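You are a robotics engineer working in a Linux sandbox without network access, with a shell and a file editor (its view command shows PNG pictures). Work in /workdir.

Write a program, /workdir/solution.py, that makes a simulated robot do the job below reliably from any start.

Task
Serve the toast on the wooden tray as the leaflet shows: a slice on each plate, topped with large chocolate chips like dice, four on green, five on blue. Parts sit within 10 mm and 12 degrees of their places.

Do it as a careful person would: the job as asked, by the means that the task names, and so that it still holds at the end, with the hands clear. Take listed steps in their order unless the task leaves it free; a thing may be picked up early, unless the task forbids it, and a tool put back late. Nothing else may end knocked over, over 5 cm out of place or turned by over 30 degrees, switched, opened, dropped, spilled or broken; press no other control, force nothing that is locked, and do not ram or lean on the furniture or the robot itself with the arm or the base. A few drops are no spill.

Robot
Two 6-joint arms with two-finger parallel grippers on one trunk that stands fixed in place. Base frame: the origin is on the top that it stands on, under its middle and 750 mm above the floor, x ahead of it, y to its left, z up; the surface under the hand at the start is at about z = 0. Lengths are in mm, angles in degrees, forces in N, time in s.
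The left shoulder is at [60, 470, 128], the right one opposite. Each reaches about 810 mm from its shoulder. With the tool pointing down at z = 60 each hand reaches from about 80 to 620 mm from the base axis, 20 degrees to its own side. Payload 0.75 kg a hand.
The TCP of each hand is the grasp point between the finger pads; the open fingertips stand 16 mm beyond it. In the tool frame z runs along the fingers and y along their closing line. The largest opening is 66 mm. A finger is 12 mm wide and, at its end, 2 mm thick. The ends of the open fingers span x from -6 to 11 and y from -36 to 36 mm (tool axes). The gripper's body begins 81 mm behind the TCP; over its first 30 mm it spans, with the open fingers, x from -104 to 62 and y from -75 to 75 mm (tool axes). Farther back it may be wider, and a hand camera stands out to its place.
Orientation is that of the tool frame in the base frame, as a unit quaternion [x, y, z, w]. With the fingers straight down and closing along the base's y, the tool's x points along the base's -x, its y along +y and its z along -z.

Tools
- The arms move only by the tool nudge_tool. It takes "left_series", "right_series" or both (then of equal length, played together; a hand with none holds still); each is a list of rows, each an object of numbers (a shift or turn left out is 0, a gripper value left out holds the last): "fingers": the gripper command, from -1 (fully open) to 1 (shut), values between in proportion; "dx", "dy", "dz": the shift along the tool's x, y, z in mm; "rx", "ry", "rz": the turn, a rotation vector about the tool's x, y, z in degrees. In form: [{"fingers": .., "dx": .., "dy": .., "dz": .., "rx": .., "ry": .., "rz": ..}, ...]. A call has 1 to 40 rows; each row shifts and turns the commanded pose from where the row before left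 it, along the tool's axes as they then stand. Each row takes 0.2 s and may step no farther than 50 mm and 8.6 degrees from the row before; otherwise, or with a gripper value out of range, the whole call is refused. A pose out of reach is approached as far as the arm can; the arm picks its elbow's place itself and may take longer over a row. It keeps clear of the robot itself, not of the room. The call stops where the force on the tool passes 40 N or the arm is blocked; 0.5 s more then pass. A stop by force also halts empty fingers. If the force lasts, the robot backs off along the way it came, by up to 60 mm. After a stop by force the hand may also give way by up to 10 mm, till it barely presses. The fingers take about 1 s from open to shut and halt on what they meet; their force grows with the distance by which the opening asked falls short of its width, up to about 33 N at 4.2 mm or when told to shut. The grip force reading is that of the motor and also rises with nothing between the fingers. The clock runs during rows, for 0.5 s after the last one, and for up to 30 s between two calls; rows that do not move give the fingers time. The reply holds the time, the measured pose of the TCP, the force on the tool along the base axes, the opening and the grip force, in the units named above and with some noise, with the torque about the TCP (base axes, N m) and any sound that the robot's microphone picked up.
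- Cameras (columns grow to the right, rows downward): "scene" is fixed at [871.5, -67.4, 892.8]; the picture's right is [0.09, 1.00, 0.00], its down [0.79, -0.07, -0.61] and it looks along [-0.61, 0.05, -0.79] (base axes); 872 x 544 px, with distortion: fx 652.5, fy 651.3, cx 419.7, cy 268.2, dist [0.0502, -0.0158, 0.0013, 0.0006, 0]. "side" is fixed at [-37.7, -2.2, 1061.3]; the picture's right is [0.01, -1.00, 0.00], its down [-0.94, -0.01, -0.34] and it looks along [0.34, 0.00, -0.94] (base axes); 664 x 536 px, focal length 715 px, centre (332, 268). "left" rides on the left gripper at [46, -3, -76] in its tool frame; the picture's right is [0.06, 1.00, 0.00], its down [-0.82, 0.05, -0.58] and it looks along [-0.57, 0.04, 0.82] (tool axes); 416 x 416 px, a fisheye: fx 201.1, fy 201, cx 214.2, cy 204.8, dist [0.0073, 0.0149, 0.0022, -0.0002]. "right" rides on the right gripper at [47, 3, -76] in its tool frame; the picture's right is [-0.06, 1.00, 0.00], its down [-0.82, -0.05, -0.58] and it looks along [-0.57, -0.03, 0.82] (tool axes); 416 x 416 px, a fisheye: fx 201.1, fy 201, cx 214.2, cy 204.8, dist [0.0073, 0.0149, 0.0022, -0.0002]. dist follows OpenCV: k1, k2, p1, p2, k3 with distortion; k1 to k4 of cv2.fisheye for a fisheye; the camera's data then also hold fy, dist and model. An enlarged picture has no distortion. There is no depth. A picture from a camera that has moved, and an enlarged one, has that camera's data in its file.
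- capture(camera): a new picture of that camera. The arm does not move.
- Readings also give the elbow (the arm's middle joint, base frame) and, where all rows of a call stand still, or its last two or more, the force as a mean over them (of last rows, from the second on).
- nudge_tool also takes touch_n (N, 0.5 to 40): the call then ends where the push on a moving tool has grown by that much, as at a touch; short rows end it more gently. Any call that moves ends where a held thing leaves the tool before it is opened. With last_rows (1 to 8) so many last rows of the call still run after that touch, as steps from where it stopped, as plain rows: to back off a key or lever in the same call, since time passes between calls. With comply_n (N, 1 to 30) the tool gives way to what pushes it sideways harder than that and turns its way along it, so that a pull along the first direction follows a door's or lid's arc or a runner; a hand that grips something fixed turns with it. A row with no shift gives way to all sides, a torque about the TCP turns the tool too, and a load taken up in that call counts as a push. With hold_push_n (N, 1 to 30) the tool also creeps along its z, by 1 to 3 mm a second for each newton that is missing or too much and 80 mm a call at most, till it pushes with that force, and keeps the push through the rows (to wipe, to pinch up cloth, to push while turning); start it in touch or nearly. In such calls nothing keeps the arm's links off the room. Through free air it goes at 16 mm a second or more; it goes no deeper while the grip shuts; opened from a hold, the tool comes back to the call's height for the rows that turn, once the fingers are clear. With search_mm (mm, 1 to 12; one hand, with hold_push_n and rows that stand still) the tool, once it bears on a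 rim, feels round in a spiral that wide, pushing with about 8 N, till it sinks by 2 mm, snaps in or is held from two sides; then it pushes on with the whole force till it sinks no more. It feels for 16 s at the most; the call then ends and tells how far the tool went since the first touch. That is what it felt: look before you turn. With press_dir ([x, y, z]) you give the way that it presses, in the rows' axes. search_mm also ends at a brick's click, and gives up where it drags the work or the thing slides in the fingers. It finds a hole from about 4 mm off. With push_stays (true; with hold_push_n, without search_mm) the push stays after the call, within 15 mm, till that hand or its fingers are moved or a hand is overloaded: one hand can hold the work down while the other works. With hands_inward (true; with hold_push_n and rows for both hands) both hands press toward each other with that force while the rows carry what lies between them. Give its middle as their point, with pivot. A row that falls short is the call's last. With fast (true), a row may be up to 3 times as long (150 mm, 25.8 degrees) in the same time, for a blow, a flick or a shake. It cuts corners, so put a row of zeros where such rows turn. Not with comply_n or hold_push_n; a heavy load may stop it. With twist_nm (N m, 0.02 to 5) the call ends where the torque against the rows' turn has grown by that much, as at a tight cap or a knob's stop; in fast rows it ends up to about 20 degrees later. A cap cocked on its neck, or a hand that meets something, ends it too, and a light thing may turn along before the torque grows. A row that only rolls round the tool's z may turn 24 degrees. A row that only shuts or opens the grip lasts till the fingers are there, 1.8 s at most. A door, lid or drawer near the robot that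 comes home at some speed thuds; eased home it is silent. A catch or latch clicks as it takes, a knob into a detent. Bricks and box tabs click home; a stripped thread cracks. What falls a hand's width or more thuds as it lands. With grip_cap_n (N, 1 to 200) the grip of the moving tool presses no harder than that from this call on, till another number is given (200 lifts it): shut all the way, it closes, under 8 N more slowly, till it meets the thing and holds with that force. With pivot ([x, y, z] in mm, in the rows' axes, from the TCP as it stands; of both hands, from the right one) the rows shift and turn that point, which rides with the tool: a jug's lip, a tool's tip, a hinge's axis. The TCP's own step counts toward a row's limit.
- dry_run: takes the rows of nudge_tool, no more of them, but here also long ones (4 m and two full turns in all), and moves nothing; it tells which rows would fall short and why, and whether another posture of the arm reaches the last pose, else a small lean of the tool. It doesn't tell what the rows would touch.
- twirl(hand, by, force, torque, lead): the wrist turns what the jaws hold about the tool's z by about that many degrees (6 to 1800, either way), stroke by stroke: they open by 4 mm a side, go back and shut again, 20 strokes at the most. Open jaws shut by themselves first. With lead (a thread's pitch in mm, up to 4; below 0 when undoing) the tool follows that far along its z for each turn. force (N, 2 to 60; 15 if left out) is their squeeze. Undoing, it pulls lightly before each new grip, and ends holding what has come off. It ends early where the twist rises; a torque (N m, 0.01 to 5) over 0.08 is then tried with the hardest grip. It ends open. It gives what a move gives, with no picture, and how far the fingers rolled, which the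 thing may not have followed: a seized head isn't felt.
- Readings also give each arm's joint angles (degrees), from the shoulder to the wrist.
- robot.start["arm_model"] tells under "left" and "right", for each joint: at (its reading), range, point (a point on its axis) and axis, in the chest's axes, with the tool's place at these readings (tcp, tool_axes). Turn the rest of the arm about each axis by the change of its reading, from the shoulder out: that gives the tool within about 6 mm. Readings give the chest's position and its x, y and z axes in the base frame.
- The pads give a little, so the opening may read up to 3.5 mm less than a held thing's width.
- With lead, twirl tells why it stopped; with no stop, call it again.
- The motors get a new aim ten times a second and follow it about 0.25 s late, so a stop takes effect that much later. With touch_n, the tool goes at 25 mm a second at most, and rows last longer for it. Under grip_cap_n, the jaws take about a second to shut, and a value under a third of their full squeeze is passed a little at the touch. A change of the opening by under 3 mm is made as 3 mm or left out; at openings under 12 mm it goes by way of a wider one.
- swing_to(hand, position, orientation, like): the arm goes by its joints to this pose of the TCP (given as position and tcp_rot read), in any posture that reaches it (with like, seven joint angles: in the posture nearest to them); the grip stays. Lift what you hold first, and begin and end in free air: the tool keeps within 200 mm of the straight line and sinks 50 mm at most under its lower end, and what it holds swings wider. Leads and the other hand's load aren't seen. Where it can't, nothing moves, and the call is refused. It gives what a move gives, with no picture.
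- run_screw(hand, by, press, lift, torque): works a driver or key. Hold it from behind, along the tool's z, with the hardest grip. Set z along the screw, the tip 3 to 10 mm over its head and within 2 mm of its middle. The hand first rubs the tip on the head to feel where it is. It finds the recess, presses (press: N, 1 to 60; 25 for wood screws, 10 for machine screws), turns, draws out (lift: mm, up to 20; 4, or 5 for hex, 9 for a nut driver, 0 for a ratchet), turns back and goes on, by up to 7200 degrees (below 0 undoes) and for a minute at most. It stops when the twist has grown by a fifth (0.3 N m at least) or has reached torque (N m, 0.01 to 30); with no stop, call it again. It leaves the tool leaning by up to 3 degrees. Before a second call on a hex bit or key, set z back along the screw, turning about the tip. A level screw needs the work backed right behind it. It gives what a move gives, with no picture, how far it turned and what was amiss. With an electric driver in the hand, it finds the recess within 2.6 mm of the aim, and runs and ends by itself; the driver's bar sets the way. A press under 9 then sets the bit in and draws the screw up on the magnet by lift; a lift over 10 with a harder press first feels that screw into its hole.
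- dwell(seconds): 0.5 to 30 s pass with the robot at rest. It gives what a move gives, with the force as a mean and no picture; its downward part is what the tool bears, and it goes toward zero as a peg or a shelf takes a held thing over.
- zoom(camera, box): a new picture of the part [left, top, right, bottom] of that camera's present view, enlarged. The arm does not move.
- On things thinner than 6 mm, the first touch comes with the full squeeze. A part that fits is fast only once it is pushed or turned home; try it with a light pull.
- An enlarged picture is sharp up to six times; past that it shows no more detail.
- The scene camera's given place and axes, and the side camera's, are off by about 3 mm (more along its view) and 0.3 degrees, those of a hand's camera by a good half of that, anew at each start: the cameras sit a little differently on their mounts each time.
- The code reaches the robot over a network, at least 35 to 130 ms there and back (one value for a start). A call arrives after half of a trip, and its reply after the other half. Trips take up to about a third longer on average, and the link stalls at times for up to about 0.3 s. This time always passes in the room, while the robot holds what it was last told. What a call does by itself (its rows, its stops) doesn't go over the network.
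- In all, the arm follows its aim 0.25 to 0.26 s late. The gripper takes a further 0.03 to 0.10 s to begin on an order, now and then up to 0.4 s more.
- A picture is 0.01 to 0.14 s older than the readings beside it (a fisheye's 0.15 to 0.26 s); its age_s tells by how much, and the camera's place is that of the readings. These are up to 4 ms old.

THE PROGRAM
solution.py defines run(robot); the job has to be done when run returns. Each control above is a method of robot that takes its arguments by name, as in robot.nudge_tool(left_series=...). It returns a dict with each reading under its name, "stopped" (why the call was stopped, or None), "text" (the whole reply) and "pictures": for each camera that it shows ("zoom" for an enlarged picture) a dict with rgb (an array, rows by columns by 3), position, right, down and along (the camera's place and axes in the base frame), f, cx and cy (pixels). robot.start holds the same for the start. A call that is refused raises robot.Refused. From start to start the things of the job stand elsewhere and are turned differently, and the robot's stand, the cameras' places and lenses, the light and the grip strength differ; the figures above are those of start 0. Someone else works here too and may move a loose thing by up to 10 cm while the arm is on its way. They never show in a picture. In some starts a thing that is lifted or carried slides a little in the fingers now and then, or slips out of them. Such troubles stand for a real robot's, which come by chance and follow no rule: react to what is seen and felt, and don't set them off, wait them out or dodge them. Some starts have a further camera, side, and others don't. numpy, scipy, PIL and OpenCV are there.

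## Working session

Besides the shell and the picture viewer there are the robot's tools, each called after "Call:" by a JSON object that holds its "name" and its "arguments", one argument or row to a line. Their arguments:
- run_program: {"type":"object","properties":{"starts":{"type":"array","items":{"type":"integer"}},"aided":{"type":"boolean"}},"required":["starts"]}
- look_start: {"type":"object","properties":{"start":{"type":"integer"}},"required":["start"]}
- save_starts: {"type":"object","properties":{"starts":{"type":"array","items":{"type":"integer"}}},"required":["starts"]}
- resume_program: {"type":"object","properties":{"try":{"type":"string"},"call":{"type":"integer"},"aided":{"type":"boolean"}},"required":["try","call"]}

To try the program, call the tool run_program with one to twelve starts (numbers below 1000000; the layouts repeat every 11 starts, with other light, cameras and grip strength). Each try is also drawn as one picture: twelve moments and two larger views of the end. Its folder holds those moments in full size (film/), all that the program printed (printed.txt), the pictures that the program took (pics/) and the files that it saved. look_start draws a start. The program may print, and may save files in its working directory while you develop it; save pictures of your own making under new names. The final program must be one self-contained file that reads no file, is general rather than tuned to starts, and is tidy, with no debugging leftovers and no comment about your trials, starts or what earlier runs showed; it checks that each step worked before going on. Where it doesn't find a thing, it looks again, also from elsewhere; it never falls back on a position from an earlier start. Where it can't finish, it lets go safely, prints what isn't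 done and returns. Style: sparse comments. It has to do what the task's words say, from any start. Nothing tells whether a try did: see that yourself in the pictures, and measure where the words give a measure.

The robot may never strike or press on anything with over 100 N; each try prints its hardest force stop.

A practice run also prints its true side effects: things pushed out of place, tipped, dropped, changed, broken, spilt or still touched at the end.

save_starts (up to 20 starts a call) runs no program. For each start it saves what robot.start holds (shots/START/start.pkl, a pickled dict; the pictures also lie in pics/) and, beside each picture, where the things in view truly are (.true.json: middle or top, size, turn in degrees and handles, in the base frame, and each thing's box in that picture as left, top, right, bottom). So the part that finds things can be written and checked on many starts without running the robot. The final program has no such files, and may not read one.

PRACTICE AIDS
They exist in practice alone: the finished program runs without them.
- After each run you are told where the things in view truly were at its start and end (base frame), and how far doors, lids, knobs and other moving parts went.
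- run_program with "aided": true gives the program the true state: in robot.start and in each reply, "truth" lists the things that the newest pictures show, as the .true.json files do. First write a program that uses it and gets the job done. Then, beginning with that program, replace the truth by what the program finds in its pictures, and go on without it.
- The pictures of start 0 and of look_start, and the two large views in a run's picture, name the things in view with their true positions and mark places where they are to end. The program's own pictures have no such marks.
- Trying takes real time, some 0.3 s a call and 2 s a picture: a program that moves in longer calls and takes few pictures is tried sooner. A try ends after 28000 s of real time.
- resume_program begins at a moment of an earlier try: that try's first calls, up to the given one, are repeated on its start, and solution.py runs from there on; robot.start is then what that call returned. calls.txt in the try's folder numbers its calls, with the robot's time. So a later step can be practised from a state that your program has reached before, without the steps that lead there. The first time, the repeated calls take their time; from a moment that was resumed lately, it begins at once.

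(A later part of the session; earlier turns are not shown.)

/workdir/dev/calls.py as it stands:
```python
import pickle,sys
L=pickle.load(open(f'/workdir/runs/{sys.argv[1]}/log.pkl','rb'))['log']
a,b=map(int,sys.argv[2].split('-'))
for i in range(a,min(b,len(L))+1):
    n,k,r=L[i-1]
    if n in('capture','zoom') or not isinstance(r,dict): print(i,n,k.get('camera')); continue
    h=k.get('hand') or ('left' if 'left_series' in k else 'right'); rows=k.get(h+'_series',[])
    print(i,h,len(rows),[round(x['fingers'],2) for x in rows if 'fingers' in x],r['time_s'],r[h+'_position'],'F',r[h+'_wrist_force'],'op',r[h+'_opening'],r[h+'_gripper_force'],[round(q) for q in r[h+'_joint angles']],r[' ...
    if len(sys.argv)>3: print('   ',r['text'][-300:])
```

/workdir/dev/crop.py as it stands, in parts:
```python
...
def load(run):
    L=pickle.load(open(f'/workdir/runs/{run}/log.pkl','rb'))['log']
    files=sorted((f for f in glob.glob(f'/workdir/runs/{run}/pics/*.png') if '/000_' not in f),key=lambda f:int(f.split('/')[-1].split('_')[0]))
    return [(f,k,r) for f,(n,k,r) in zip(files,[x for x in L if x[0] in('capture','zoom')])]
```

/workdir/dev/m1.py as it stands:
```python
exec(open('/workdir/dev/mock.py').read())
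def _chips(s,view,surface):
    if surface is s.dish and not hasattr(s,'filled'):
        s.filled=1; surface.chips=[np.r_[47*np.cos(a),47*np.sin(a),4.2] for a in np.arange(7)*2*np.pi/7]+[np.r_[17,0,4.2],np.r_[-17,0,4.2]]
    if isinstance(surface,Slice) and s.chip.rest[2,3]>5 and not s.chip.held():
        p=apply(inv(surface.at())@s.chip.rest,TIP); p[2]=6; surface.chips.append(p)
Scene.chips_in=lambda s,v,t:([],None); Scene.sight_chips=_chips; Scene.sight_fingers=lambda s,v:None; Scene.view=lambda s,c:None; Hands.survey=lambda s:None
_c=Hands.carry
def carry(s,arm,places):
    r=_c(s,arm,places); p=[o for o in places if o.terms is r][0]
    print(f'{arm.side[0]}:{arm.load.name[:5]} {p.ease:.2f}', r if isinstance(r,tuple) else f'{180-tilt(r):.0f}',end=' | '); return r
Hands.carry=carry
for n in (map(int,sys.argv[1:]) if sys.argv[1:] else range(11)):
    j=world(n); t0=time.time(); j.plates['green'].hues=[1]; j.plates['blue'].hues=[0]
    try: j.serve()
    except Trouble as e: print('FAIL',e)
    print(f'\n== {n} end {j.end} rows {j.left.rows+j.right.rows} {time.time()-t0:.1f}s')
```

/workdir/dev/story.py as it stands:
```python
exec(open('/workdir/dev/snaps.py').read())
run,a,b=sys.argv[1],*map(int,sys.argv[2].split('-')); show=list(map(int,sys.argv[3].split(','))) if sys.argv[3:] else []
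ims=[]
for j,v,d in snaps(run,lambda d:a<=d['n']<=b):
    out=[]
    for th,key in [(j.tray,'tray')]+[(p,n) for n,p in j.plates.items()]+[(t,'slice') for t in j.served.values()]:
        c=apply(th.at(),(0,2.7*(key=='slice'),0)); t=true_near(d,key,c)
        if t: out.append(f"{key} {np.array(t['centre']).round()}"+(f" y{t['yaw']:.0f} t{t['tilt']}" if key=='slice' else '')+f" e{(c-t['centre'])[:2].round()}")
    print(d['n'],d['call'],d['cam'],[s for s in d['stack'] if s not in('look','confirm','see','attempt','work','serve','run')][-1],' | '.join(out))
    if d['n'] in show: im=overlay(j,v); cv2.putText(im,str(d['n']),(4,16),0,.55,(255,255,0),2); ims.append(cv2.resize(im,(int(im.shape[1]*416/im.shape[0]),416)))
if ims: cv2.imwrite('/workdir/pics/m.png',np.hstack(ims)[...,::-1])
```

Call:
{"name": "run_program", "arguments": {
  "starts": [65,66,67,68,71,75],
  "aided": true
}}

```text
start 65: the program ran to its end; ended at 436 s after 286 calls; force stops 0; side effects: none; picture: runs/057_start65/film.png
truly, at the start (base frame, mm): wooden tray middle [266.0, -14.0, 9.0], turned 21.0 degrees; green plate middle [173.0, 266.0, 10.0], turned -68.0 degrees; toast slice middle [408.0, 273.0, 67.0], turned -107.0 degrees; large chocolate chip middle [487.0, -388.0, 10.0], turned -119.0 degrees; large chocolate chip middle [527.0, -382.0, 10.0], turned -72.0 degrees; large chocolate chip middle [548.0, -347.0, 10.0], turned -25.0 degrees; large chocolate chip middle [534.0, -309.0, 10.0], turned 22.0 degrees; blue plate middle [243.0, -429.0, 10.0], turned -146.0 degrees; toast slice middle [458.0, 258.0, 67.0], turned -107.0 degrees; large chocolate chip middle [495.0, -296.0, 10.0], turned 69.0 degrees; large chocolate chip middle [461.0, -319.0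, 10.0], turned 116.0 degrees; large chocolate chip middle [457.0, -360.0, 10.0], turned 163.0 degrees; large chocolate chip middle [507.0, -358.0, 10.0], turned -150.0 degrees; large chocolate chip middle [494.0, -327.0, 10.0], turned -103.0 degrees; wooden toast stand middle [433.0, 266.0, 28.0], turned -107.0 degrees; wide yellow dish middle [501.0, -343.0, 16.0], turned -119.0 degrees
truly, at the end (base frame, mm): wooden tray middle [266.0, -14.0, 9.0], turned 21.0 degrees; green plate middle [341.0, 16.0, 15.0], turned -56.0 degrees; toast slice middle [326.0, 242.0, 13.0], turned -58.0 degrees; large chocolate chip middle [487.0, -388.0, 10.0], turned -119.0 degrees; large chocolate chip middle [527.0, -382.0, 10.0], turned -72.0 degrees; large chocolate chip middle [548.0, -347.0, 10.0], turned -25.0 degrees; large chocolate chip middle [534.0, -309.0, 10.0], turned 22.0 degrees; blue plate middle [191.0, -43.0, 15.0], turned 85.0 degrees; toast slice middle [458.0, 259.0, 67.0], turned -107.0 degrees; large chocolate chip middle [495.0, -296.0, 10.0], turned 69.0 degrees; large chocolate chip middle [461.0, -319.0, 10.0], turned 116.0 degrees; large chocolate chip middle [457.0, -360.0, 10.0], turned 163.0 degrees; large chocolate chip middle [507.0, -358.0, 10.0], turned -150.0 degrees; large chocolate chip middle [494.0, -327.0, 10.0], turned -103.0 degrees; wide yellow dish middle [501.0, -343.0, 16.0], turned -119.0 degrees; wooden toast stand middle [433.0, 266.0, 28.0], turned -107.0 degrees
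green plate on the tray: the green plate has moved; looking again
SWING [ -9.  11. -29.]
slice on the green plate: the slice cannot be brought to its place; looking again
slice on the green plate: the slice cannot be brought to its place; looking again
slice on the green plate: the slice cannot be brought to its place; looking again
slice on the green plate: the slice cannot be brought to its place; looking again
slice on the green plate: the slice cannot be brought to its place; looking again
slice on the green plate: the slice cannot be brought to its place; looking again
slice on the green plate: the slice cannot be brought to its place; looking again
slice on the green plate: the slice cannot be brought to its place; looking again
slice on the green plate: the slice cannot be brought to its place; looking again
slice on the green plate: the slice cannot be brought to its place; looking again
Stopped: no success with: slice on the green plate
Not done: slice on the green plate, slice on the blue plate
calls 286 pics 94 time 435.5

start 66: the program ran to its end; ended at 422 s after 299 calls; force stops 0; side effects: none; picture: runs/057_start66/film.png
truly, at the start (base frame, mm): wooden tray middle [255.0, 17.0, 9.0], turned 22.0 degrees; green plate middle [122.0, 290.0, 10.0], turned 72.0 degrees; toast slice middle [349.0, 329.0, 67.0], turned -109.0 degrees; large chocolate chip middle [478.0, -306.0, 10.0], turned -107.0 degrees; large chocolate chip middle [516.0, -292.0, 10.0], turned -60.0 degrees; large chocolate chip middle [529.0, -254.0, 10.0], turned -13.0 degrees; large chocolate chip middle [507.0, -219.0, 10.0], turned 34.0 degrees; blue plate middle [201.0, -276.0, 10.0], turned 52.0 degrees; toast slice middle [398.0, 312.0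, 67.0], turned -109.0 degrees; large chocolate chip middle [466.0, -215.0, 10.0], turned 81.0 degrees; large chocolate chip middle [438.0, -244.0, 10.0], turned 128.0 degrees; large chocolate chip middle [443.0, -285.0, 10.0], turned 175.0 degrees; large chocolate chip middle [492.0, -273.0, 10.0], turned -138.0 degrees; large chocolate chip middle [472.0, -246.0, 10.0], turned -91.0 degrees; leaflet middle [569.0, 83.0, 133.0], turned -91.0 degrees; wooden toast stand middle [373.0, 320.0, 28.0], turned -109.0 degrees
truly, at the end (base frame, mm): wooden tray middle [264.0, 8.0, 9.0], turned 23.0 degrees; green plate middle [337.0, 36.0, 15.0], turned 74.0 degrees; toast slice middle [349.0, 329.0, 67.0], turned -109.0 degrees; large chocolate chip middle [478.0, -306.0, 10.0], turned -107.0 degrees; large chocolate chip middle [516.0, -292.0, 10.0], turned -60.0 degrees; large chocolate chip middle [529.0, -254.0, 10.0], turned -13.0 degrees; large chocolate chip middle [507.0, -219.0, 10.0], turned 34.0 degrees; blue plate middle [193.0, -23.0, 15.0], turned 62.0 degrees; toast slice middle [309.0, 191.0, 6.0], turned -62.0 degrees; large chocolate chip middle [466.0, -215.0, 10.0], turned 81.0 degrees; large chocolate chip middle [438.0, -244.0, 10.0], turned 128.0 degrees; large chocolate chip middle [443.0, -285.0, 10.0], turned 175.0 degrees; large chocolate chip middle [492.0, -273.0, 10.0], turned -138.0 degrees; large chocolate chip middle [472.0, -246.0, 10.0], turned -91.0 degrees; wooden toast stand middle [373.0, 320.0, 28.0], turned -109.0 degrees; wide yellow dish middle [482.0, -259.0, 16.0], turned -107.0 degrees
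SWING [-15.  16. -52.]
slice on the green plate: the slice cannot be brought to its place; looking again
slice on the green plate: the slice cannot be brought to its place; looking again
slice on the green plate: the slice cannot be brought to its place; looking again
slice on the green plate: the slice cannot be brought to its place; looking again
slice on the green plate: the slice cannot be brought to its place; looking again
slice on the green plate: the slice cannot be brought to its place; looking again
slice on the green plate: the slice cannot be brought to its place; looking again
slice on the green plate: the slice cannot be brought to its place; looking again
slice on the green plate: the slice cannot be brought to its place; looking again
slice on the green plate: the slice cannot be brought to its place; looking again
Stopped: no success with: slice on the green plate
Not done: slice on the green plate, slice on the blue plate
calls 299 pics 102 time 422.1

start 67: the program ran to its end; ended at 673 s after 300 calls; force stops 0; side effects: none; picture: runs/057_start67/film.png
truly, at the start (base frame, mm): wooden tray middle [281.0, 12.0, 9.0], turned 83.0 degrees; green plate middle [158.0, 305.0, 10.0], turned 86.0 degrees; toast slice middle [351.0, 328.0, 67.0], turned -94.0 degrees; large chocolate chip middle [567.0, -281.0, 10.0], turned -52.0 degrees; large chocolate chip middle [578.0, -242.0, 10.0], turned -5.0 degrees; large chocolate chip middle [553.0, -209.0, 10.0], turned 42.0 degrees; large chocolate chip middle [512.0, -208.0, 10.0], turned 89.0 degrees; blue plate middle [148.0, -307.0, 10.0], turned -19.0 degrees; toast slice middle [403.0, 325.0, 67.0], turned -94.0 degrees; large chocolate chip middle [486.0, -239.0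, 10.0], turned 136.0 degrees; large chocolate chip middle [494.0, -279.0, 10.0], turned -177.0 degrees; large chocolate chip middle [530.0, -298.0, 10.0], turned -130.0 degrees; large chocolate chip middle [548.0, -251.0, 10.0], turned -83.0 degrees; large chocolate chip middle [514.0, -251.0, 10.0], turned -36.0 degrees; wide yellow dish middle [531.0, -251.0, 16.0], turned -52.0 degrees; leaflet middle [569.0, 142.0, 133.0], turned -92.0 degrees
truly, at the end (base frame, mm): wooden tray middle [279.0, 19.0, 9.0], turned 84.0 degrees; green plate middle [288.0, 97.0, 15.0], turned -79.0 degrees; toast slice middle [272.0, -60.0, 23.0], turned -91.0 degrees; large chocolate chip middle [567.0, -281.0, 10.0], turned -52.0 degrees; large chocolate chip middle [578.0, -242.0, 10.0], turned -5.0 degrees; large chocolate chip middle [553.0, -209.0, 10.0], turned 42.0 degrees; large chocolate chip middle [512.0, -208.0, 10.0], turned 89.0 degrees; blue plate middle [264.0, -58.0, 15.0], turned 36.0 degrees; toast slice middle [297.0, 96.0, 23.0], turned -96.0 degrees; large chocolate chip middle [486.0, -239.0, 10.0], turned 136.0 degrees; large chocolate chip middle [494.0, -279.0, 10.0], turned -177.0 degrees; large chocolate chip middle [530.0, -298.0, 10.0], turned -130.0 degrees; large chocolate chip middle [548.0, -251.0, 10.0], turned -83.0 degrees; large chocolate chip middle [514.0, -251.0, 10.0], turned -36.0 degrees; wooden toast stand middle [377.0, 326.0, 28.0], turned -94.0 degrees; wide yellow dish middle [531.0, -251.0, 16.0], turned -52.0 degrees
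SWING [ 8. -2. 39.]
SWING [-13.   2. -35.]
The toast is served.
calls 300 pics 67 time 673.2

start 68: the program ran to its end; ended at 463 s after 223 calls; force stops 0; side effects: none; picture: runs/057_start68/film.png
truly, at the start (base frame, mm): wooden tray middle [287.0, 28.0, 9.0], turned 177.0 degrees; green plate middle [172.0, 271.0, 10.0], turned -28.0 degrees; toast slice middle [374.0, 240.0, 67.0], turned -90.0 degrees; large chocolate chip middle [486.0, -421.0, 10.0], turned -115.0 degrees; large chocolate chip middle [526.0, -413.0, 10.0], turned -68.0 degrees; large chocolate chip middle [544.0, -376.0, 10.0], turned -21.0 degrees; large chocolate chip middle [527.0, -339.0, 10.0], turned 26.0 degrees; blue plate middle [150.0, -197.0, 10.0], turned 11.0 degrees; toast slice middle [426.0, 239.0, 67.0], turned -90.0 degrees; large chocolate chip middle [487.0, -329.0, 10.0], turned 73.0 degrees; large chocolate chip middle [455.0, -354.0, 10.0], turned 120.0 degrees; large chocolate chip middle [454.0, -395.0, 10.0], turned 167.0 degrees; large chocolate chip middle [504.0, -390.0, 10.0], turned -146.0 degrees; large chocolate chip middle [489.0, -360.0, 10.0], turned -99.0 degrees; wooden toast stand middle [400.0, 239.0, 28.0], turned -90.0 degrees; wide yellow dish middle [497.0, -375.0, 16.0], turned -115.0 degrees
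truly, at the end (base frame, mm): wooden tray middle [286.0, 28.0, 9.0], turned 177.0 degrees; green plate middle [204.0, 32.0, 15.0], turned -54.0 degrees; toast slice middle [205.0, 33.0, 23.0], turned -6.0 degrees; large chocolate chip middle [486.0, -421.0, 10.0], turned -115.0 degrees; large chocolate chip middle [526.0, -413.0, 10.0], turned -68.0 degrees; large chocolate chip middle [544.0, -376.0, 10.0], turned -21.0 degrees; large chocolate chip middle [527.0, -339.0, 10.0], turned 26.0 degrees; blue plate middle [368.0, 24.0, 15.0], turned 9.0 degrees; toast slice middle [372.0, 29.0, 23.0], turned 2.0 degrees; large chocolate chip middle [487.0, -329.0, 10.0], turned 73.0 degrees; large chocolate chip middle [455.0, -354.0, 10.0], turned 120.0 degrees; large chocolate chip middle [454.0, -395.0, 10.0], turned 167.0 degrees; large chocolate chip middle [504.0, -390.0, 10.0], turned -146.0 degrees; large chocolate chip middle [489.0, -360.0, 10.0], turned -99.0 degrees; wide yellow dish middle [497.0, -375.0, 16.0], turned -115.0 degrees; wooden toast stand middle [399.0, 239.0, 28.0], turned -90.0 degrees
SWING [-10.   3. -27.]
SWING [-4. -6. 16.]
The toast is served.
calls 223 pics 54 time 462.8

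start 71: the program ran to its end; ended at 432 s after 224 calls; force stops 0; side effects: none; picture: runs/057_start71/film.png
truly, at the start (base frame, mm): wooden tray middle [269.0, 9.0, 9.0], turned -15.0 degrees; green plate middle [179.0, 287.0, 10.0], turned -48.0 degrees; toast slice middle [413.0, 270.0, 67.0], turned -106.0 degrees; large chocolate chip middle [448.0, -435.0, 10.0], turned -90.0 degrees; large chocolate chip middle [481.0, -411.0, 10.0], turned -43.0 degrees; large chocolate chip middle [482.0, -370.0, 10.0], turned 4.0 degrees; large chocolate chip middle [451.0, -344.0, 10.0], turned 51.0 degrees; blue plate middle [166.0, -261.0, 10.0], turned 12.0 degrees; toast slice middle [463.0, 256.0, 67.0], turned -106.0 degrees; large chocolate chip middle [411.0, -351.0, 10.0], turned 98.0 degrees; large chocolate chip middle [392.0, -387.0, 10.0], turned 145.0 degrees; large chocolate chip middle [408.0, -424.0, 10.0], turned -168.0 degrees; large chocolate chip middle [452.0, -400.0, 10.0], turned -121.0 degrees; large chocolate chip middle [425.0, -379.0, 10.0], turned -74.0 degrees; wide yellow dish middle [439.0, -389.0, 16.0], turned -90.0 degrees; wooden toast stand middle [438.0, 263.0, 28.0], turned -106.0 degrees
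truly, at the end (base frame, mm): wooden tray middle [269.0, 10.0, 9.0], turned -15.0 degrees; green plate middle [191.0, 30.0, 15.0], turned -48.0 degrees; toast slice middle [191.0, 30.0, 23.0], turned 164.0 degrees; large chocolate chip middle [448.0, -435.0, 10.0], turned -90.0 degrees; large chocolate chip middle [481.0, -411.0, 10.0], turned -43.0 degrees; large chocolate chip middle [482.0, -370.0, 10.0], turned 4.0 degrees; large chocolate chip middle [451.0, -344.0, 10.0], turned 51.0 degrees; blue plate middle [344.0, -9.0, 15.0], turned -22.0 degrees; toast slice middle [345.0, -5.0, 23.0], turned -13.0 degrees; large chocolate chip middle [411.0, -351.0, 10.0], turned 98.0 degrees; large chocolate chip middle [392.0, -387.0, 10.0], turned 145.0 degrees; large chocolate chip middle [408.0, -424.0, 10.0], turned -168.0 degrees; large chocolate chip middle [452.0, -400.0, 10.0], turned -121.0 degrees; large chocolate chip middle [425.0, -379.0, 10.0], turned -74.0 degrees; wide yellow dish middle [439.0, -389.0, 16.0], turned -90.0 degrees; wooden toast stand middle [438.0, 263.0, 28.0], turned -106.0 degrees
SWING [-15.   2. -26.]
STOPPED 106 stopped in row 2 (left hand): the held thing left the tool; the commanded pose is now the measured one
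SWING [-19.   4. -44.]
The toast is served.
calls 224 pics 53 time 431.5

start 75: the program ran to its end; ended at 391 s after 200 calls; force stops 1, the hardest at 51 N; side effects: none; picture: runs/057_start75/film.png
truly, at the start (base frame, mm): wooden tray middle [242.0, 9.0, 9.0], turned 90.0 degrees; green plate middle [222.0, 350.0, 10.0], turned -117.0 degrees; toast slice middle [372.0, 300.0, 67.0], turned -85.0 degrees; large chocolate chip middle [403.0, -388.0, 10.0], turned -70.0 degrees; large chocolate chip middle [426.0, -354.0, 10.0], turned -23.0 degrees; large chocolate chip middle [413.0, -315.0, 10.0], turned 24.0 degrees; large chocolate chip middle [375.0, -301.0, 10.0], turned 71.0 degrees; blue plate middle [62.0, -269.0, 10.0], turned 97.0 degrees; toast slice middle [424.0, 304.0, 67.0], turned -85.0 degrees; large chocolate chip middle [340.0, -322.0, 10.0], turned 118.0 degrees; large chocolate chip middle [334.0, -362.0, 10.0], turned 165.0 degrees; large chocolate chip middle [362.0, -392.0, 10.0], turned -148.0 degrees; large chocolate chip middle [395.0, -353.0, 10.0], turned -101.0 degrees; large chocolate chip middle [363.0, -343.0, 10.0], turned -54.0 degrees; wooden toast stand middle [398.0, 302.0, 28.0], turned -85.0 degrees; wide yellow dish middle [379.0, -348.0, 16.0], turned -70.0 degrees
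truly, at the end (base frame, mm): wooden tray middle [236.0, 38.0, 9.0], turned 90.0 degrees; green plate middle [217.0, 137.0, 15.0], turned -41.0 degrees; toast slice middle [372.0, 300.0, 67.0], turned -85.0 degrees; large chocolate chip middle [403.0, -388.0, 10.0], turned -70.0 degrees; large chocolate chip middle [426.0, -354.0, 10.0], turned -23.0 degrees; large chocolate chip middle [413.0, -315.0, 10.0], turned 24.0 degrees; large chocolate chip middle [375.0, -301.0, 10.0], turned 71.0 degrees; blue plate middle [249.0, -70.0, 16.0], turned 65.0 degrees; toast slice middle [188.0, 107.0, 29.0], turned -138.0 degrees; large chocolate chip middle [340.0, -322.0, 10.0], turned 118.0 degrees; large chocolate chip middle [334.0, -362.0, 10.0], turned 165.0 degrees; large chocolate chip middle [362.0, -392.0, 10.0], turned -148.0 degrees; large chocolate chip middle [395.0, -353.0, 10.0], turned -101.0 degrees; large chocolate chip middle [363.0, -343.0, 10.0], turned -54.0 degrees; wooden toast stand middle [398.0, 302.0, 28.0], turned -85.0 degrees; wide yellow dish middle [379.0, -348.0, 16.0], turned -70.0 degrees
SWING [12.  1. 41.]
slice on the green plate: the slice cannot be brought to its place; looking again
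blue plate on the tray: the green plate has moved; looking again
STOPPED 163 stopped in row 6 (left hand): the force on the tool passed its limit at 51 N (the readings are from after the stop); the commanded pose is now the measured one
Stopped: not found: green plate
Not done: green plate on the tray, blue plate on the tray, slice on the green plate, slice on the blue plate
calls 200 pics 58 time 391.1
```

```bash
cd /workdir && cat /tmp/m1.txt | cut -c1-150; for s in 65 66 67 68 71 75; do echo == $s; tail -n +3 runs/057_start$s/diag.txt | cut -c1-190 | head -12; done
```

```text
l:green 0.82 45 | r:blue  0.54 45 | slice on the green plate: 'NoneType' object has no attribute 'inside'; looking again
slice on the green plate: 'NoneType' object has no attribute 'inside'; looking again
slice on the green plate: 'NoneType' object has no attribute 'inside'; looking again
slice on the green plate: 'NoneType' object has no attribute 'inside'; looking again
slice on the green plate: 'NoneType' object has no attribute 'inside'; looking again
slice on the green plate: 'NoneType' object has no attribute 'inside'; looking again
slice on the green plate: 'NoneType' object has no attribute 'inside'; looking again
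slice on the green plate: 'NoneType' object has no attribute 'inside'; looking again
slice on the green plate: 'NoneType' object has no attribute 'inside'; looking again
slice on the green plate: 'NoneType' object has no attribute 'inside'; looking again
FAIL no success with: slice on the green plate

== 0 end 180 rows 382 19.6s
l:green 0.50 45 | r:blue  0.61 45 | slice on the green plate: 'NoneType' object has no attribute 'inside'; looking again
slice on the green plate: 'NoneType' object has no attribute 'inside'; looking again
slice on the green plate: 'NoneType' object has no attribute 'inside'; looking again
slice on the green plate: 'NoneType' object has no attribute 'inside'; looking again
slice on the green plate: 'NoneType' object has no attribute 'inside'; looking again
slice on the green plate: 'NoneType' object has no attribute 'inside'; looking again
slice on the green plate: 'NoneType' object has no attribute 'inside'; looking again
slice on the green plate: 'NoneType' object has no attribute 'inside'; looking again
slice on the green plate: 'NoneType' object has no attribute 'inside'; looking again
slice on the green plate: 'NoneType' object has no attribute 'inside'; looking again
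FAIL no success with: slice on the green plate

== 1 end 180 rows 378 23.2s
l:green 0.51 45 | r:blue  0.42 45 | slice on the green plate: 'NoneType' object has no attribute 'inside'; looking again
slice on the green plate: 'NoneType' object has no attribute 'inside'; looking again
slice on the green plate: 'NoneType' object has no attribute 'inside'; looking again
slice on the green plate: 'NoneType' object has no attribute 'inside'; looking again
slice on the green plate: 'NoneType' object has no attribute 'inside'; looking again
slice on the green plate: 'NoneType' object has no attribute 'inside'; looking again
slice on the green plate: 'NoneType' object has no attribute 'inside'; looking again
slice on the green plate: 'NoneType' object has no attribute 'inside'; looking again
slice on the green plate: 'NoneType' object has no attribute 'inside'; looking again
slice on the green plate: 'NoneType' object has no attribute 'inside'; looking again
FAIL no success with: slice on the green plate

== 2 end 180 rows 343 16.2s
l:green 0.57 45 | r:blue  0.38 45 | slice on the green plate: 'NoneType' object has no attribute 'inside'; looking again
slice on the green plate: 'NoneType' object has no attribute 'inside'; looking again
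slice on the green plate: 'NoneType' object has no attribute 'inside'; looking again
slice on the green plate: 'NoneType' object has no attribute 'inside'; looking again
slice on the green plate: 'NoneType' object has no attribute 'inside'; looking again
slice on the green plate: 'NoneType' object has no attribute 'inside'; looking again
slice on the green plate: 'NoneType' object has no attribute 'inside'; looking again
slice on the green plate: 'NoneType' object has no attribute 'inside'; looking again
slice on the green plate: 'NoneType' object has no attribute 'inside'; looking again
slice on the green plate: 'NoneType' object has no attribute 'inside'; looking again
FAIL no success with: slice on the green plate

== 3 end 0 rows 379 18.5s
l:green 0.57 45 | r:blue  0.31 45 | slice on the green plate: 'NoneType' object has no attribute 'inside'; looking again
slice on the green plate: 'NoneType' object has no attribute 'inside'; looking again
slice on the green plate: 'NoneType' object has no attribute 'inside'; looking again
slice on the green plate: 'NoneType' object has no attribute 'inside'; looking again
slice on the green plate: 'NoneType' object has no attribute 'inside'; looking again
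slice on the green plate: 'NoneType' object has no attribute 'inside'; looking again
slice on the green plate: 'NoneType' object has no attribute 'inside'; looking again
slice on the green plate: 'NoneType' object has no attribute 'inside'; looking again
slice on the green plate: 'NoneType' object has no attribute 'inside'; looking again
slice on the green plate: 'NoneType' object has no attribute 'inside'; looking again
FAIL no success with: slice on the green plate

== 4 end 180 rows 387 17.7s
l:green 0.56 45 | r:blue  0.55 45 | slice on the green plate: 'NoneType' object has no attribute 'inside'; looking again
slice on the green plate: 'NoneType' object has no attribute 'inside'; looking again
slice on the green plate: 'NoneType' object has no attribute 'inside'; looking again
slice on the green plate: 'NoneType' object has no attribute 'inside'; looking again
slice on the green plate: 'NoneType' object has no attribute 'inside'; looking again
slice on the green plate: 'NoneType' object has no attribute 'inside'; looking again
slice on the green plate: 'NoneType' object has no attribute 'inside'; looking again
slice on the green plate: 'NoneType' object has no attribute 'inside'; looking again
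slice on the green plate: 'NoneType' object has no attribute 'inside'; looking again
slice on the green plate: 'NoneType' object has no attribute 'inside'; looking again
FAIL no success with: slice on the green plate

== 5 end 0 rows 339 25.8s
l:green 0.57 45 | r:blue  0.47 45 | slice on the green plate: 'NoneType' object has no attribute 'inside'; looking again
slice on the green plate: 'NoneType' object has no attribute 'inside'; looking again
slice on the green plate: 'NoneType' object has no attribute 'inside'; looking again
slice on the green plate: 'NoneType' object has no attribute 'inside'; looking again
slice on the green plate: 'NoneType' object has no attribute 'inside'; looking again
slice on the green plate: 'NoneType' object has no attribute 'inside'; looking again
slice on the green plate: 'NoneType' object has no attribute 'inside'; looking again
slice on the green plate: 'NoneType' object has no attribute 'inside'; looking again
slice on the green plate: 'NoneType' object has no attribute 'inside'; looking again
slice on the green plate: 'NoneType' object has no attribute 'inside'; looking again
FAIL no success with: slice on the green plate

== 6 end 0 rows 376 52.6s
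l:green 0.57 45 | r:blue  0.48 45 | slice on the green plate: 'NoneType' object has no attribute 'inside'; looking again
slice on the green plate: 'NoneType' object has no attribute 'inside'; looking again
slice on the green plate: 'NoneType' object has no attribute 'inside'; looking again
slice on the green plate: 'NoneType' object has no attribute 'inside'; looking again
slice on the green plate: 'NoneType' object has no attribute 'inside'; looking again
slice on the green plate: 'NoneType' object has no attribute 'inside'; looking again
slice on the green plate: 'NoneType' object has no attribute 'inside'; looking again
slice on the green plate: 'NoneType' object has no attribute 'inside'; looking again
slice on the green plate: 'NoneType' object has no attribute 'inside'; looking again
slice on the green plate: 'NoneType' object has no attribute 'inside'; looking again
FAIL no success with: slice on the green plate

== 7 end 180 rows 344 21.5s
l:green 0.52 45 | r:blue  0.52 45 | slice on the green plate: 'NoneType' object has no attribute 'inside'; looking again
slice on the green plate: 'NoneType' object has no attribute 'inside'; looking again
slice on the green plate: 'NoneType' object has no attribute 'inside'; looking again
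slice on the green plate: 'NoneType' object has no attribute 'inside'; looking again
slice on the green plate: 'NoneType' object has no attribute 'inside'; looking again
slice on the green plate: 'NoneType' object has no attribute 'inside'; looking again
slice on the green plate: 'NoneType' object has no attribute 'inside'; looking again
slice on the green plate: 'NoneType' object has no attribute 'inside'; looking again
slice on the green plate: 'NoneType' object has no attribute 'inside'; looking again
slice on the green plate: 'NoneType' object has no attribute 'inside'; looking again
FAIL no success with: slice on the green plate

== 8 end 0 rows 370 21.1s
l:green 0.51 45 | r:blue  0.61 45 | slice on the green plate: 'NoneType' object has no attribute 'inside'; looking again
slice on the green plate: 'NoneType' object has no attribute 'inside'; looking again
slice on the green plate: 'NoneType' object has no attribute 'inside'; looking again
slice on the green plate: 'NoneType' object has no attribute 'inside'; looking again
slice on the green plate: 'NoneType' object has no attribute 'inside'; looking again
slice on the green plate: 'NoneType' object has no attribute 'inside'; looking again
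slice on the green plate: 'NoneType' object has no attribute 'inside'; looking again
slice on the green plate: 'NoneType' object has no attribute 'inside'; looking again
slice on the green plate: 'NoneType' object has no attribute 'inside'; looking again
slice on the green plate: 'NoneType' object has no attribute 'inside'; looking again
FAIL no success with: slice on the green plate

== 9 end 180 rows 349 20.5s
l:green 0.78 45 | r:blue  0.56 45 | slice on the green plate: 'NoneType' object has no attribute 'inside'; looking again
slice on the green plate: 'NoneType' object has no attribute 'inside'; looking again
slice on the green plate: 'NoneType' object has no attribute 'inside'; looking again
slice on the green plate: 'NoneType' object has no attribute 'inside'; looking again
slice on the green plate: 'NoneType' object has no attribute 'inside'; looking again
slice on the green plate: 'NoneType' object has no attribute 'inside'; looking again
slice on the green plate: 'NoneType' object has no attribute 'inside'; looking again
slice on the green plate: 'NoneType' object has no attribute 'inside'; looking again
slice on the green plate: 'NoneType' object has no attribute 'inside'; looking again
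slice on the green plate: 'NoneType' object has no attribute 'inside'; looking again
FAIL no success with: slice on the green plate

== 10 end 180 rows 496 14.9s
== 65
l op 5.9/32.7 -> 3.4/33.0 h171 l45 open [0.4 2.3] T [ 0.2 -1.1] z5-24 y103 t0 [72 p21] green [-0.8 -1.4  0.4] T [ 0.2 -1.1] z5-24 y103 t0
r op 5.3/33.2 -> 2.8/32.8 h-50 l45 open [-0.4  0.9] T [-0.6  0.2] z5-24 y-116 t0 [104 p28] blue [-0.3 -0.8  0.6] T [-0.6  0.2] z5-24 y-116 t0
l op 11.5/1.7 S0 e9 -> 11.5/1.9 h-178 l53 S1 e6 [145 p40] TROUBLE slice on the green plate
S0 e7 [163 p46] TROUBLE slice on the green plate
S0 e6 [182 p52] TROUBLE slice on the green plate
S0 e5 [197 p58] TROUBLE slice on the green plate
S0 e5 [212 p64] TROUBLE slice on the green plate
S0 e5 [226 p70] TROUBLE slice on the green plate
S0 e5 [238 p76] TROUBLE slice on the green plate
S0 e5 [250 p82] TROUBLE slice on the green plate
S0 e5 [262 p88] TROUBLE slice on the green plate
S0 e5 [274 p94] TROUBLE slice on the green plate
== 66
[99 p24] blue [-2.5  0.7  0.6] T [-3.5  0.8] z5-24 y-141 t0
l op 11.5/1.7 S0 e19 -> 11.5/2.1 h-180 l52 S1 e6 [157 p48] TROUBLE slice on the green plate
S0 e6 [176 p54] TROUBLE slice on the green plate
S0 e6 [195 p60] TROUBLE slice on the green plate
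S0 e4 [210 p66] TROUBLE slice on the green plate
S0 e3 [225 p72] TROUBLE slice on the green plate
S0 e4 [239 p78] TROUBLE slice on the green plate
S0 e3 [251 p84] TROUBLE slice on the green plate
S0 e3 [263 p90] TROUBLE slice on the green plate
S0 e3 [275 p96] TROUBLE slice on the green plate
S0 e3 [287 p102] TROUBLE slice on the green plate
== 67
l op 11.6/1.8 S0 e7 -> 11.6/1.5 h-65 l39 S0 e8 [127 p37] refit slice 0.22->0.88
[127 p37] slice [ -1.8   6.3   1.    2.2  -1.4 -41.1] T [-1.3  3.3] z15-31 y-41 t2
[139 p39] slice [ 12.8  -2.9   2.3   1.5  -0.5 -26.1] T [13.8 -4.9] z15-32 y-26 t2
[151 p41] slice [ -0.1   3.6   1.7   2.7  -0.4 -16.5] T [-0.1  1.4] z15-31 y-17 t1
[163 p43] slice [  7.3   3.1   0.8   3.9   0.9 -10.7] T [7.  1.3] z15-31 y-11 t1
[177 p45] slice [11.1 -0.3  0.6  3.1  1.5 -2.9] T [11.4 -2.2] z15-31 y-3 t1
[188 p47] slice [ 6.4  2.7  0.8  1.4 -2.5 -0.4] T [6.1 0.2] z16-30 y0 t1
l op 11.6/2.3 S0 e17 -> 11.6/1.6 h-47 l46 S0 e16 [226 p57] refit slice 0.15->0.86
[226 p57] slice [ 2.1  3.8  1.1 -0.9  1.3 33. ] T [1.9 3.4] z16-31 y33 t2
l op 4.8/29.0 open [ 0.2 -2.4] T [ 1.5 -0.7] z5-24 y18 t0 [248 p61] green [2.5 0.9 0.4] T [2.5 0.8] z5-24 y17 t0
[262 p63] slice [-9.8  1.5  1.4  3.4 -0.3 18.6] T [-9.9 -0.3] z15-31 y19 t2
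[275 p65] slice [-0.9  4.2  1.4  1.   0.7 14.5] T [-1.1  2.7] z16-31 y13 t1
== 68
open [-0.7  1.8] T [-2.   2.1] z5-24 y-8 t0 [82 p23] blue [-1.4  2.1  0.8] T [-2.   2.1] z5-24 y-8 t0
l op 11.5/1.8 S0 e11 -> 11.5/1.7 h-111 l47 S1 e2 -> 11.5/1.2 h-111 l39 S0 e4 [126 p36] slice [-0.2 -1.1  1.7 -0.4  0.2 -2.2] T [-1.1 -2. ] z16-30 y-2 t1
l op 11.5/2.0 S0 e5 -> 11.5/1.8 h-89 l45 S0 e1 [166 p46] slice [ -1.7   2.2   1.3   1.6  -0.5 -18. ] T [-1.1  0.5] z16-30 y-19 t1
[178 p48] slice [  3.5  -0.3   2.4   1.3  -1.6 -13.4] T [ 4.  -1.2] z16-30 y-14 t1
[190 p50] slice [11.1 -4.9  2.3  1.2 -0.6  4.7] T [11.3 -5.9] z16-30 y5 t1
r op 4.6/32.4 [211 p53] refit slice 0.35->0.95
open [1.8 0.9] T [1.  1.3] z5-24 y12 t0 [215 p54] blue [1.9 1.2 0.4] T [1.1 0.3] z5-24 y12 t0
== 71
open [-0.6 -0.9] T [ 0.5 -0.9] z5-24 y-33 t0 [57 p17] green [ 0.5 -0.8  0.3] T [1.2 0.4] z5-24 y-33 t0
r op 5.5/25.7 -> 3.2/25.8 h130 l45 [76 p22] right misses ['rack']
open [1.5 1.8] T [0.2 2.1] z5-24 y0 t0 [89 p24] blue [0.2 2.6 0.5] T [0.2 2.1] z5-24 y0 t0
l op 11.8/0.9 S0 e8 -> 11.8/1.6 h-109 l55 S1 e2 -> 11.8/2.0 h-76 l39 S0 e3 [139 p37] slice [ 1.4 -6.4  0.6  1.9  0.4 -2.2] T [ 1.3 -6.5] z15-31 y178 t179
[151 p39] slice [ 1.8 -2.6  0.5 -0.1  0.5 -1.2] T [ 0.5 -3.6] z16-30 y179 t179
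l op 11.7/1.6 S1 e0 -> 11.7/1.3 h-124 l53 S0 e1 [189 p49] slice [-8.8  3.6  1.3  0.8  1.9 11.8] T [-10.    2.9] z16-31 y12 t2
[202 p51] slice [0.1 3.4 1.7 1.8 1.6 9.6] T [-0.8  3.3] z17-29 y10 t0
[214 p53] slice [-4.5  2.1  0.6  1.5  1.2  2.3] T [-3.7  2.5] z17-29 y2 t0
== 75
l op 11.6/1.5 S1 e4 [116 p32] TROUBLE slice on the green plate
S0 e3 -> 11.6/1.4 h-32 l56 S0 e5 [140 p39] refit slice 0.22->0.81
[140 p39] left misses ['tray', 'green plate']
[140 p39] slice [-17.5 -52.8   5.2  -4.2  -6.  -47.9] T [ 12.  -50.7] z15-43 y-48 t9
[148 p41] right misses ['tray']
r op 5.6/21.4 [157 p42] right misses ['tray']
-> 3.6/21.8 h-130 l45 [159 p43] refit green plate 0.03->1.05
[171 p44] refit tray 0.56->1.00
[171 p44] refit slice 0.06->0.83
[171 p44] scene misses ['green plate']
```

```bash
cd /workdir && sed -i 's/^Scene.chips_in=lambda s,v,t:(\[\],None);/Scene.swung=lambda s,t:False; Scene.chips_in=lambda s,v,t:([],None);/' dev/m1.py && (timeout 570 python3 dev/m1.py > /tmp/m1.txt 2>&1 &); python3 dev/calls.py 057_start75 126-165 | cut -c1-125; python3 dev/story.py 057_start75 35-44 35,38,39,41,42,43 | cut -c1-230
```

```text
126 left 1 [] 253.9 [278.3, 98.5, 93.2] F [0.1, -0.3, 1.2] op 11.6 1.7 [38, 29, 0, 93, 53, 85, 175] 
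127 left 7 [] 255.9 [278.8, 92.5, 82.4] F [-2.9, 2.4, -0.3] op 11.6 1.6 [39, 32, 0, 90, 52, 88, 174] 
128 left 6 [] 257.7 [277.7, 93.5, 81.0] F [0.4, 0.4, -0.5] op 11.6 1.7 [39, 32, 0, 90, 52, 88, 174] 
129 left 6 [] 259.5 [277.1, 93.3, 84.4] F [0.8, -0.8, -2.5] op 11.6 1.7 [39, 32, 0, 90, 52, 88, 174] 
130 left 6 [] 261.3 [278.8, 93.0, 83.7] F [-1.7, 2.3, 0.3] op 11.6 1.7 [39, 32, 0, 90, 52, 88, 174] 
131 left 6 [] 263.1 [278.4, 93.2, 83.0] F [-2.6, 1.8, 0.0] op 11.6 1.5 [39, 32, 0, 90, 52, 88, 174] 
132 left 2 [0.33] 264.3 [278.9, 92.8, 82.6] F [0.1, 0.2, 0.1] op 21.8 0.0 [39, 32, 0, 90, 52, 88, 174] 
133 left 2 [-1.0] 265.9 [278.8, 93.2, 82.6] F [-0.6, 1.3, 0.2] op 66.0 0.2 [39, 32, 0, 90, 52, 88, 174] 
134 left 20 [] 269.7 [275.9, 93.8, 73.5] F [1.1, -1.2, 0.4] op 66.0 0.2 [40, 33, 0, 89, 49, 87, 175] 
135 left 34 [] 277.1 [269.4, 96.4, 56.7] F [2.9, -6.6, 26.0] op 61.6 0.0 [42, 33, 0, 90, 44, 84, 175] 
136 left 34 [] 284.6 [267.1, 110.6, 56.7] F [-2.8, -6.3, 28.5] op 60.8 0.0 [40, 31, 0, 94, 44, 84, 173] 
137 left 8 [] 286.8 [251.3, 141.2, 61.0] F [3.1, -4.0, -2.0] op 66.0 0.0 [37, 25, 0, 106, 50, 81, 140] 
138 left 40 [-1.0] 295.4 [235.2, 122.1, 96.1] F [2.6, -2.8, 0.2] op 66.0 0.2 [59, 2, 0, 115, 12, 48, -11] 
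139 left 5 [] 297.0 [233.9, 118.1, 100.7] F [0.8, -1.4, -1.9] op 66.0 0.1 [60, 2, 0, 115, 9, 47, -17] 
140 capture left
141 left 28 [-1.0] 303.9 [315.5, 521.9, 152.9] F [-2.1, -1.4, -1.9] op 66.0 0.0 [-26, -12, 0, 120, 19, 81, -109] 
142 right 20 [-1.0] 308.6 [304.0, -438.2, 296.9] F [2.7, 0.3, 2.2] op 66.0 0.0 [4, -21, 0, 98, 4, 102, -66] 
143 right 30 [0.45] 315.5 [309.7, -126.2, 135.6] F [0.3, 0.5, 0.8] op 18.4 0.0 [34, 15, 0, 101, 51, 75, -24] 
144 capture right
145 right 9 [] 318.4 [309.2, -113.9, 64.5] F [1.2, 0.2, 2.5] op 18.4 0.0 [35, 23, 0, 104, 54, 67, -32] 
146 right 3 [] 319.6 [304.1, -107.9, 56.3] F [1.6, -0.3, 1.8] op 18.4 0.0 [36, 24, 0, 104, 55, 66, -32] 
147 right 2 [] 320.6 [302.6, -105.2, 51.7] F [0.6, -0.6, 1.1] op 18.4 0.2 [36, 25, 0, 105, 56, 65, -33] 
148 capture right
149 right 2 [] 322.2 [298.5, -100.8, 45.7] F [0.1, 0.5, 1.4] op 18.4 0.2 [37, 26, 0, 105, 56, 64, -33] 
150 right 3 [] 323.4 [294.4, -95.5, 38.9] F [0.9, 0.5, 1.6] op 18.4 0.1 [38, 26, 0, 106, 58, 62, -34] 
151 right 2 [] 324.4 [290.6, -91.7, 35.1] F [-0.5, 0.0, 1.8] op 18.4 0.1 [39, 27, 0, 106, 58, 62, -34] 
152 right 2 [1.0] 325.6 [290.1, -91.5, 34.6] F [-2.3, -2.3, 2.1] op 5.6 22.4 [39, 27, 0, 106, 58, 62, -34] 
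153 right 1 [] 326.4 [290.1, -91.5, 34.6] F [-1.9, -1.7, 2.6] op 5.6 22.3 [39, 27, 0, 106, 58, 62, -34] 
154 right 1 [] 327.2 [290.1, -91.5, 34.6] F [-1.7, -1.9, 1.8] op 5.6 21.8 [39, 27, 0, 106, 58, 62, -34] 
155 right 1 [] 328.0 [290.1, -91.4, 34.6] F [-1.7, -1.8, 2.8] op 5.6 21.4 [39, 27, 0, 106, 58, 62, -34] 
156 right 10 [] 330.6 [288.7, -92.2, 88.0] F [-0.5, -0.2, -2.9] op 3.6 21.6 [39, 21, 0, 103, 55, 67, -27] 
157 capture right
158 right 13 [] 334.5 [304.8, -111.1, 91.2] F [0.2, -0.4, 0.8] op 3.6 21.8 [36, 24, 0, 97, 49, 76, -32] 
159 capture scene
160 left 1 [] 335.9 [315.6, 521.9, 153.1] F [-1.9, -0.6, -2.0] op 66.0 0.0 [-26, -12, 0, 120, 19, 81, -109] 
161 left 1 [] 336.7 [315.6, 522.0, 153.1] F [-2.2, 0.1, -2.4] op 66.0 0.1 [-26, -12, 0, 120, 19, 81, -109] 
162 left 1 [] 337.5 [315.6, 522.0, 153.1] F [-2.2, -1.6, -1.9] op 66.0 0.0 [-26, -12, 0, 120, 19, 81, -109] 
163 left 9 [] 339.2 [347.2, 549.6, 23.3] F [-1.0, 1.7, 5.6] op 65.0 0.0 [-36, 16, 0, 121, 34, 70, -143] stopped in row 6 (lef
164 right 1 [] 340.0 [304.8, -111.2, 91.1] F [-1.8, -1.5, 0.0] op 3.6 22.0 [36, 24, 0, 97, 49, 76, -32] 
165 right 1 [] 340.8 [304.8, -111.2, 91.1] F [-2.0, -0.5, -0.8] op 3.6 22.4 [36, 24, 0, 97, 49, 76, -32] 
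35 119 right swung tray [242.   9.   9.] e[-3. -0.] | green [243.  90.  15.] e[-1.  1.] | blue [241. -71.  15.] e[-2.  0.] | slice [423. 303. 165.] y-86 t91 e[-2. -3.]
36 122 left swung tray [242.   9.   9.] e[-3. -0.] | green [243.  90.  15.] e[-1.  1.] | blue [241. -71.  15.] e[-2.  0.] | slice [212.  92. 101.] y-98 t54 e[-2. -3.]
37 123 scene swung tray [242.   9.   9.] e[-3. -0.] | green [243.  90.  15.] e[-1.  1.] | blue [241. -71.  15.] e[-2.  0.] | slice [212.  92. 101.] y-98 t54 e[-2. -3.]
38 124 right swung tray [242.   9.   9.] e[-3. -0.] | green [243.  90.  15.] e[-1.  1.] | blue [241. -71.  15.] e[-2.  0.] | slice [212.  92. 101.] y-98 t54 e[-2. -3.]
39 140 left inspect tray [236.  38.   9.] e[  4. -29.] | green [217. 137.  15.] e[ 25. -46.] | blue [235. -41.  15.] e[  4. -30.] | slice [188. 107.  29.] y-138 t9 e[ 56. -16.]
40 144 right grip_plate tray [236.  38.   9.] e[  4. -29.] | green [217. 137.  15.] e[ 25. -46.] | blue [235. -41.  15.] e[-2. -8.] | slice [188. 107.  29.] y-138 t9 e[ 1. -1.]
41 148 right grip_plate tray [236.  38.   9.] e[  4. -29.] | green [217. 137.  15.] e[ 25. -46.] | blue [235. -41.  15.] e[-2. -1.] | slice [188. 107.  29.] y-138 t9 e[-0.  0.]
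42 157 right lift_plate tray [236.  38.   9.] e[  4. -29.] | green [217. 137.  15.] e[ 25. -46.] | blue [236. -43.  48.] e[ 1. -4.] | slice [188. 107.  29.] y-138 t9 e[0. 1.]
43 159 scene bring_plate tray [236.  38.   9.] e[  4. -29.] | green [217. 137.  15.] e[ 25. -46.] | blue [246. -72.  50.] e[-2. -3.] | slice [188. 107.  29.] y-138 t9 e[0. 1.]
44 171 scene tour tray [236.  38.   9.] e[  4. -29.] | green [217. 137.  15.] e[-1.  2.] | blue [246. -74. 132.] e[ 1. -3.] | slice [188. 107.  29.] y-138 t9 e[1. 1.]
```

View /workdir/pics/m.png

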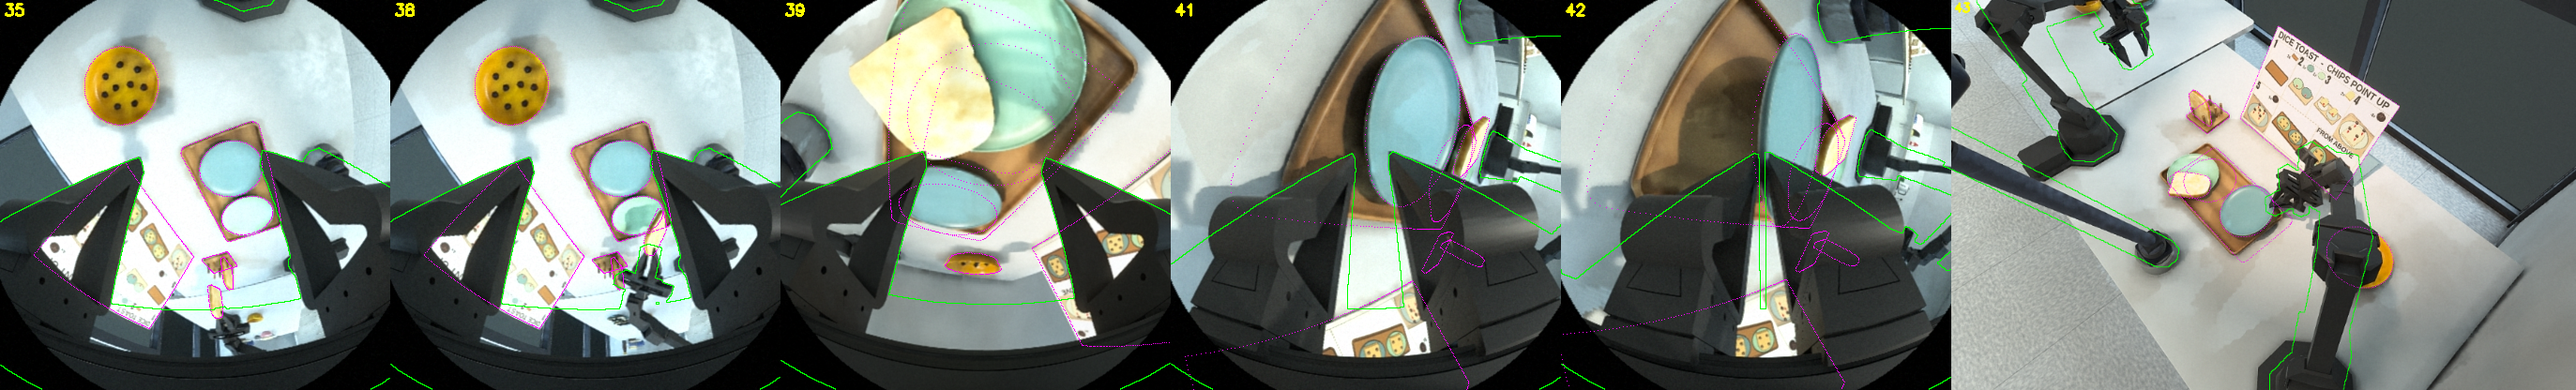

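```bash
cd /workdir && python3 - <<'EOF'
import pickle,glob,collections,re
L=pickle.load(open('runs/057_start75/log.pkl','rb'))
print([j['range'] for j in L['start']['arm_model']['left']['joints']] if 'joints' in L['start']['arm_model']['left'] else L['start']['arm_model']['left'].keys())
L=L['log']
for i in (120,121,127,134,136,141):
    n,k,r=L[i-1]; print(i,r['left_joint angles'],[l[:260] for l in r['text'].split('\n') if not re.match(r'(left_|right_|time_s|chest)',l)])
C=collections.defaultdict(list)
for f in glob.glob('runs/0[45]*/log.pkl'):
    for i,(n,k,r) in enumerate(pickle.load(open(f,'rb'))['log'],1):
        if isinstance(r,dict) and not r['pictures']:
            for l in r['text'].split('\n'):
                if not re.match(r'(left_|right_|time_s|chest)',l): C[re.sub(r'[-\d.]+|left|right','#',l)[:170]].append(f'{f[5:-8]}:{i}')
for l,v in sorted(C.items(),key=lambda x:-len(x[1]))[:30]: print(len(v),l,sorted(set(x.split(':')[0] for x in v))[:6] if len(v)<200 else '')
EOF
```

```text
dict_keys(['at', 'range', 'point', 'axis', 'slides', 'tcp', 'tool_axes'])
120 [37.5, -2.0, 0.0, 104.3, 58.6, 79.9, 126.3] ["left joints allow a turn about the tool's z of: [300.0, -40.0]"]
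121 [37.6, 7.4, 0.0, 117.6, 65.2, 68.9, 105.3] ["left joints allow a turn about the tool's z of: [280.0, -70.0]"]
127 [38.7, 32.4, 0.0, 89.8, 52.4, 87.7, 174.0] ["left joints allow a turn about the tool's z of: [350.0, 0.0]"]
134 [39.8, 32.8, 0.0, 89.2, 49.3, 87.1, 174.9] ['left hand out of reach, approached as far as the arm can: row 16 (row 16: joint 6 at its end (1 is at the shoulder); short by 3.0 mm and 1.0 degrees)', "left joints allow a turn about the tool's z of: [350.0, 0.0]"]
136 [40.5, 30.8, 0.0, 93.5, 44.4, 83.6, 172.9] ["left joints allow a turn about the tool's z of: [340.0, 0.0]"]
141 [-25.8, -11.9, 0.0, 120.2, 19.1, 80.9, -108.6] ["left joints allow a turn about the tool's z of: [60.0, -280.0]"]
15995 # joints allow a turn about the tool's z of: [#, #] 
314 head pan, tilt: [#, #] 
34 stopped in row # (# hand): the held thing # the tool; the commanded pose is now the measured one ['040_start40', '043_start40', '044_start12', '044_start41', '044_start8', '045_start12']
23 stops so far: #, the hardest at # N ['057_start75']
9 heard: thud ['046_start32', '046_start33', '046_start35', '046_start40', '048_start48', '049_start45']
1 # hand out of reach, approached as far as the arm can: row # (row #: joint # at its end (# is at the shoulder); short by # mm and # degrees) ['057_start75']
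1 stopped in row # (# hand): the force on the tool passed its limit at # N (the readings are from after the stop); the commanded pose is now the measured one ['057_start75']
```

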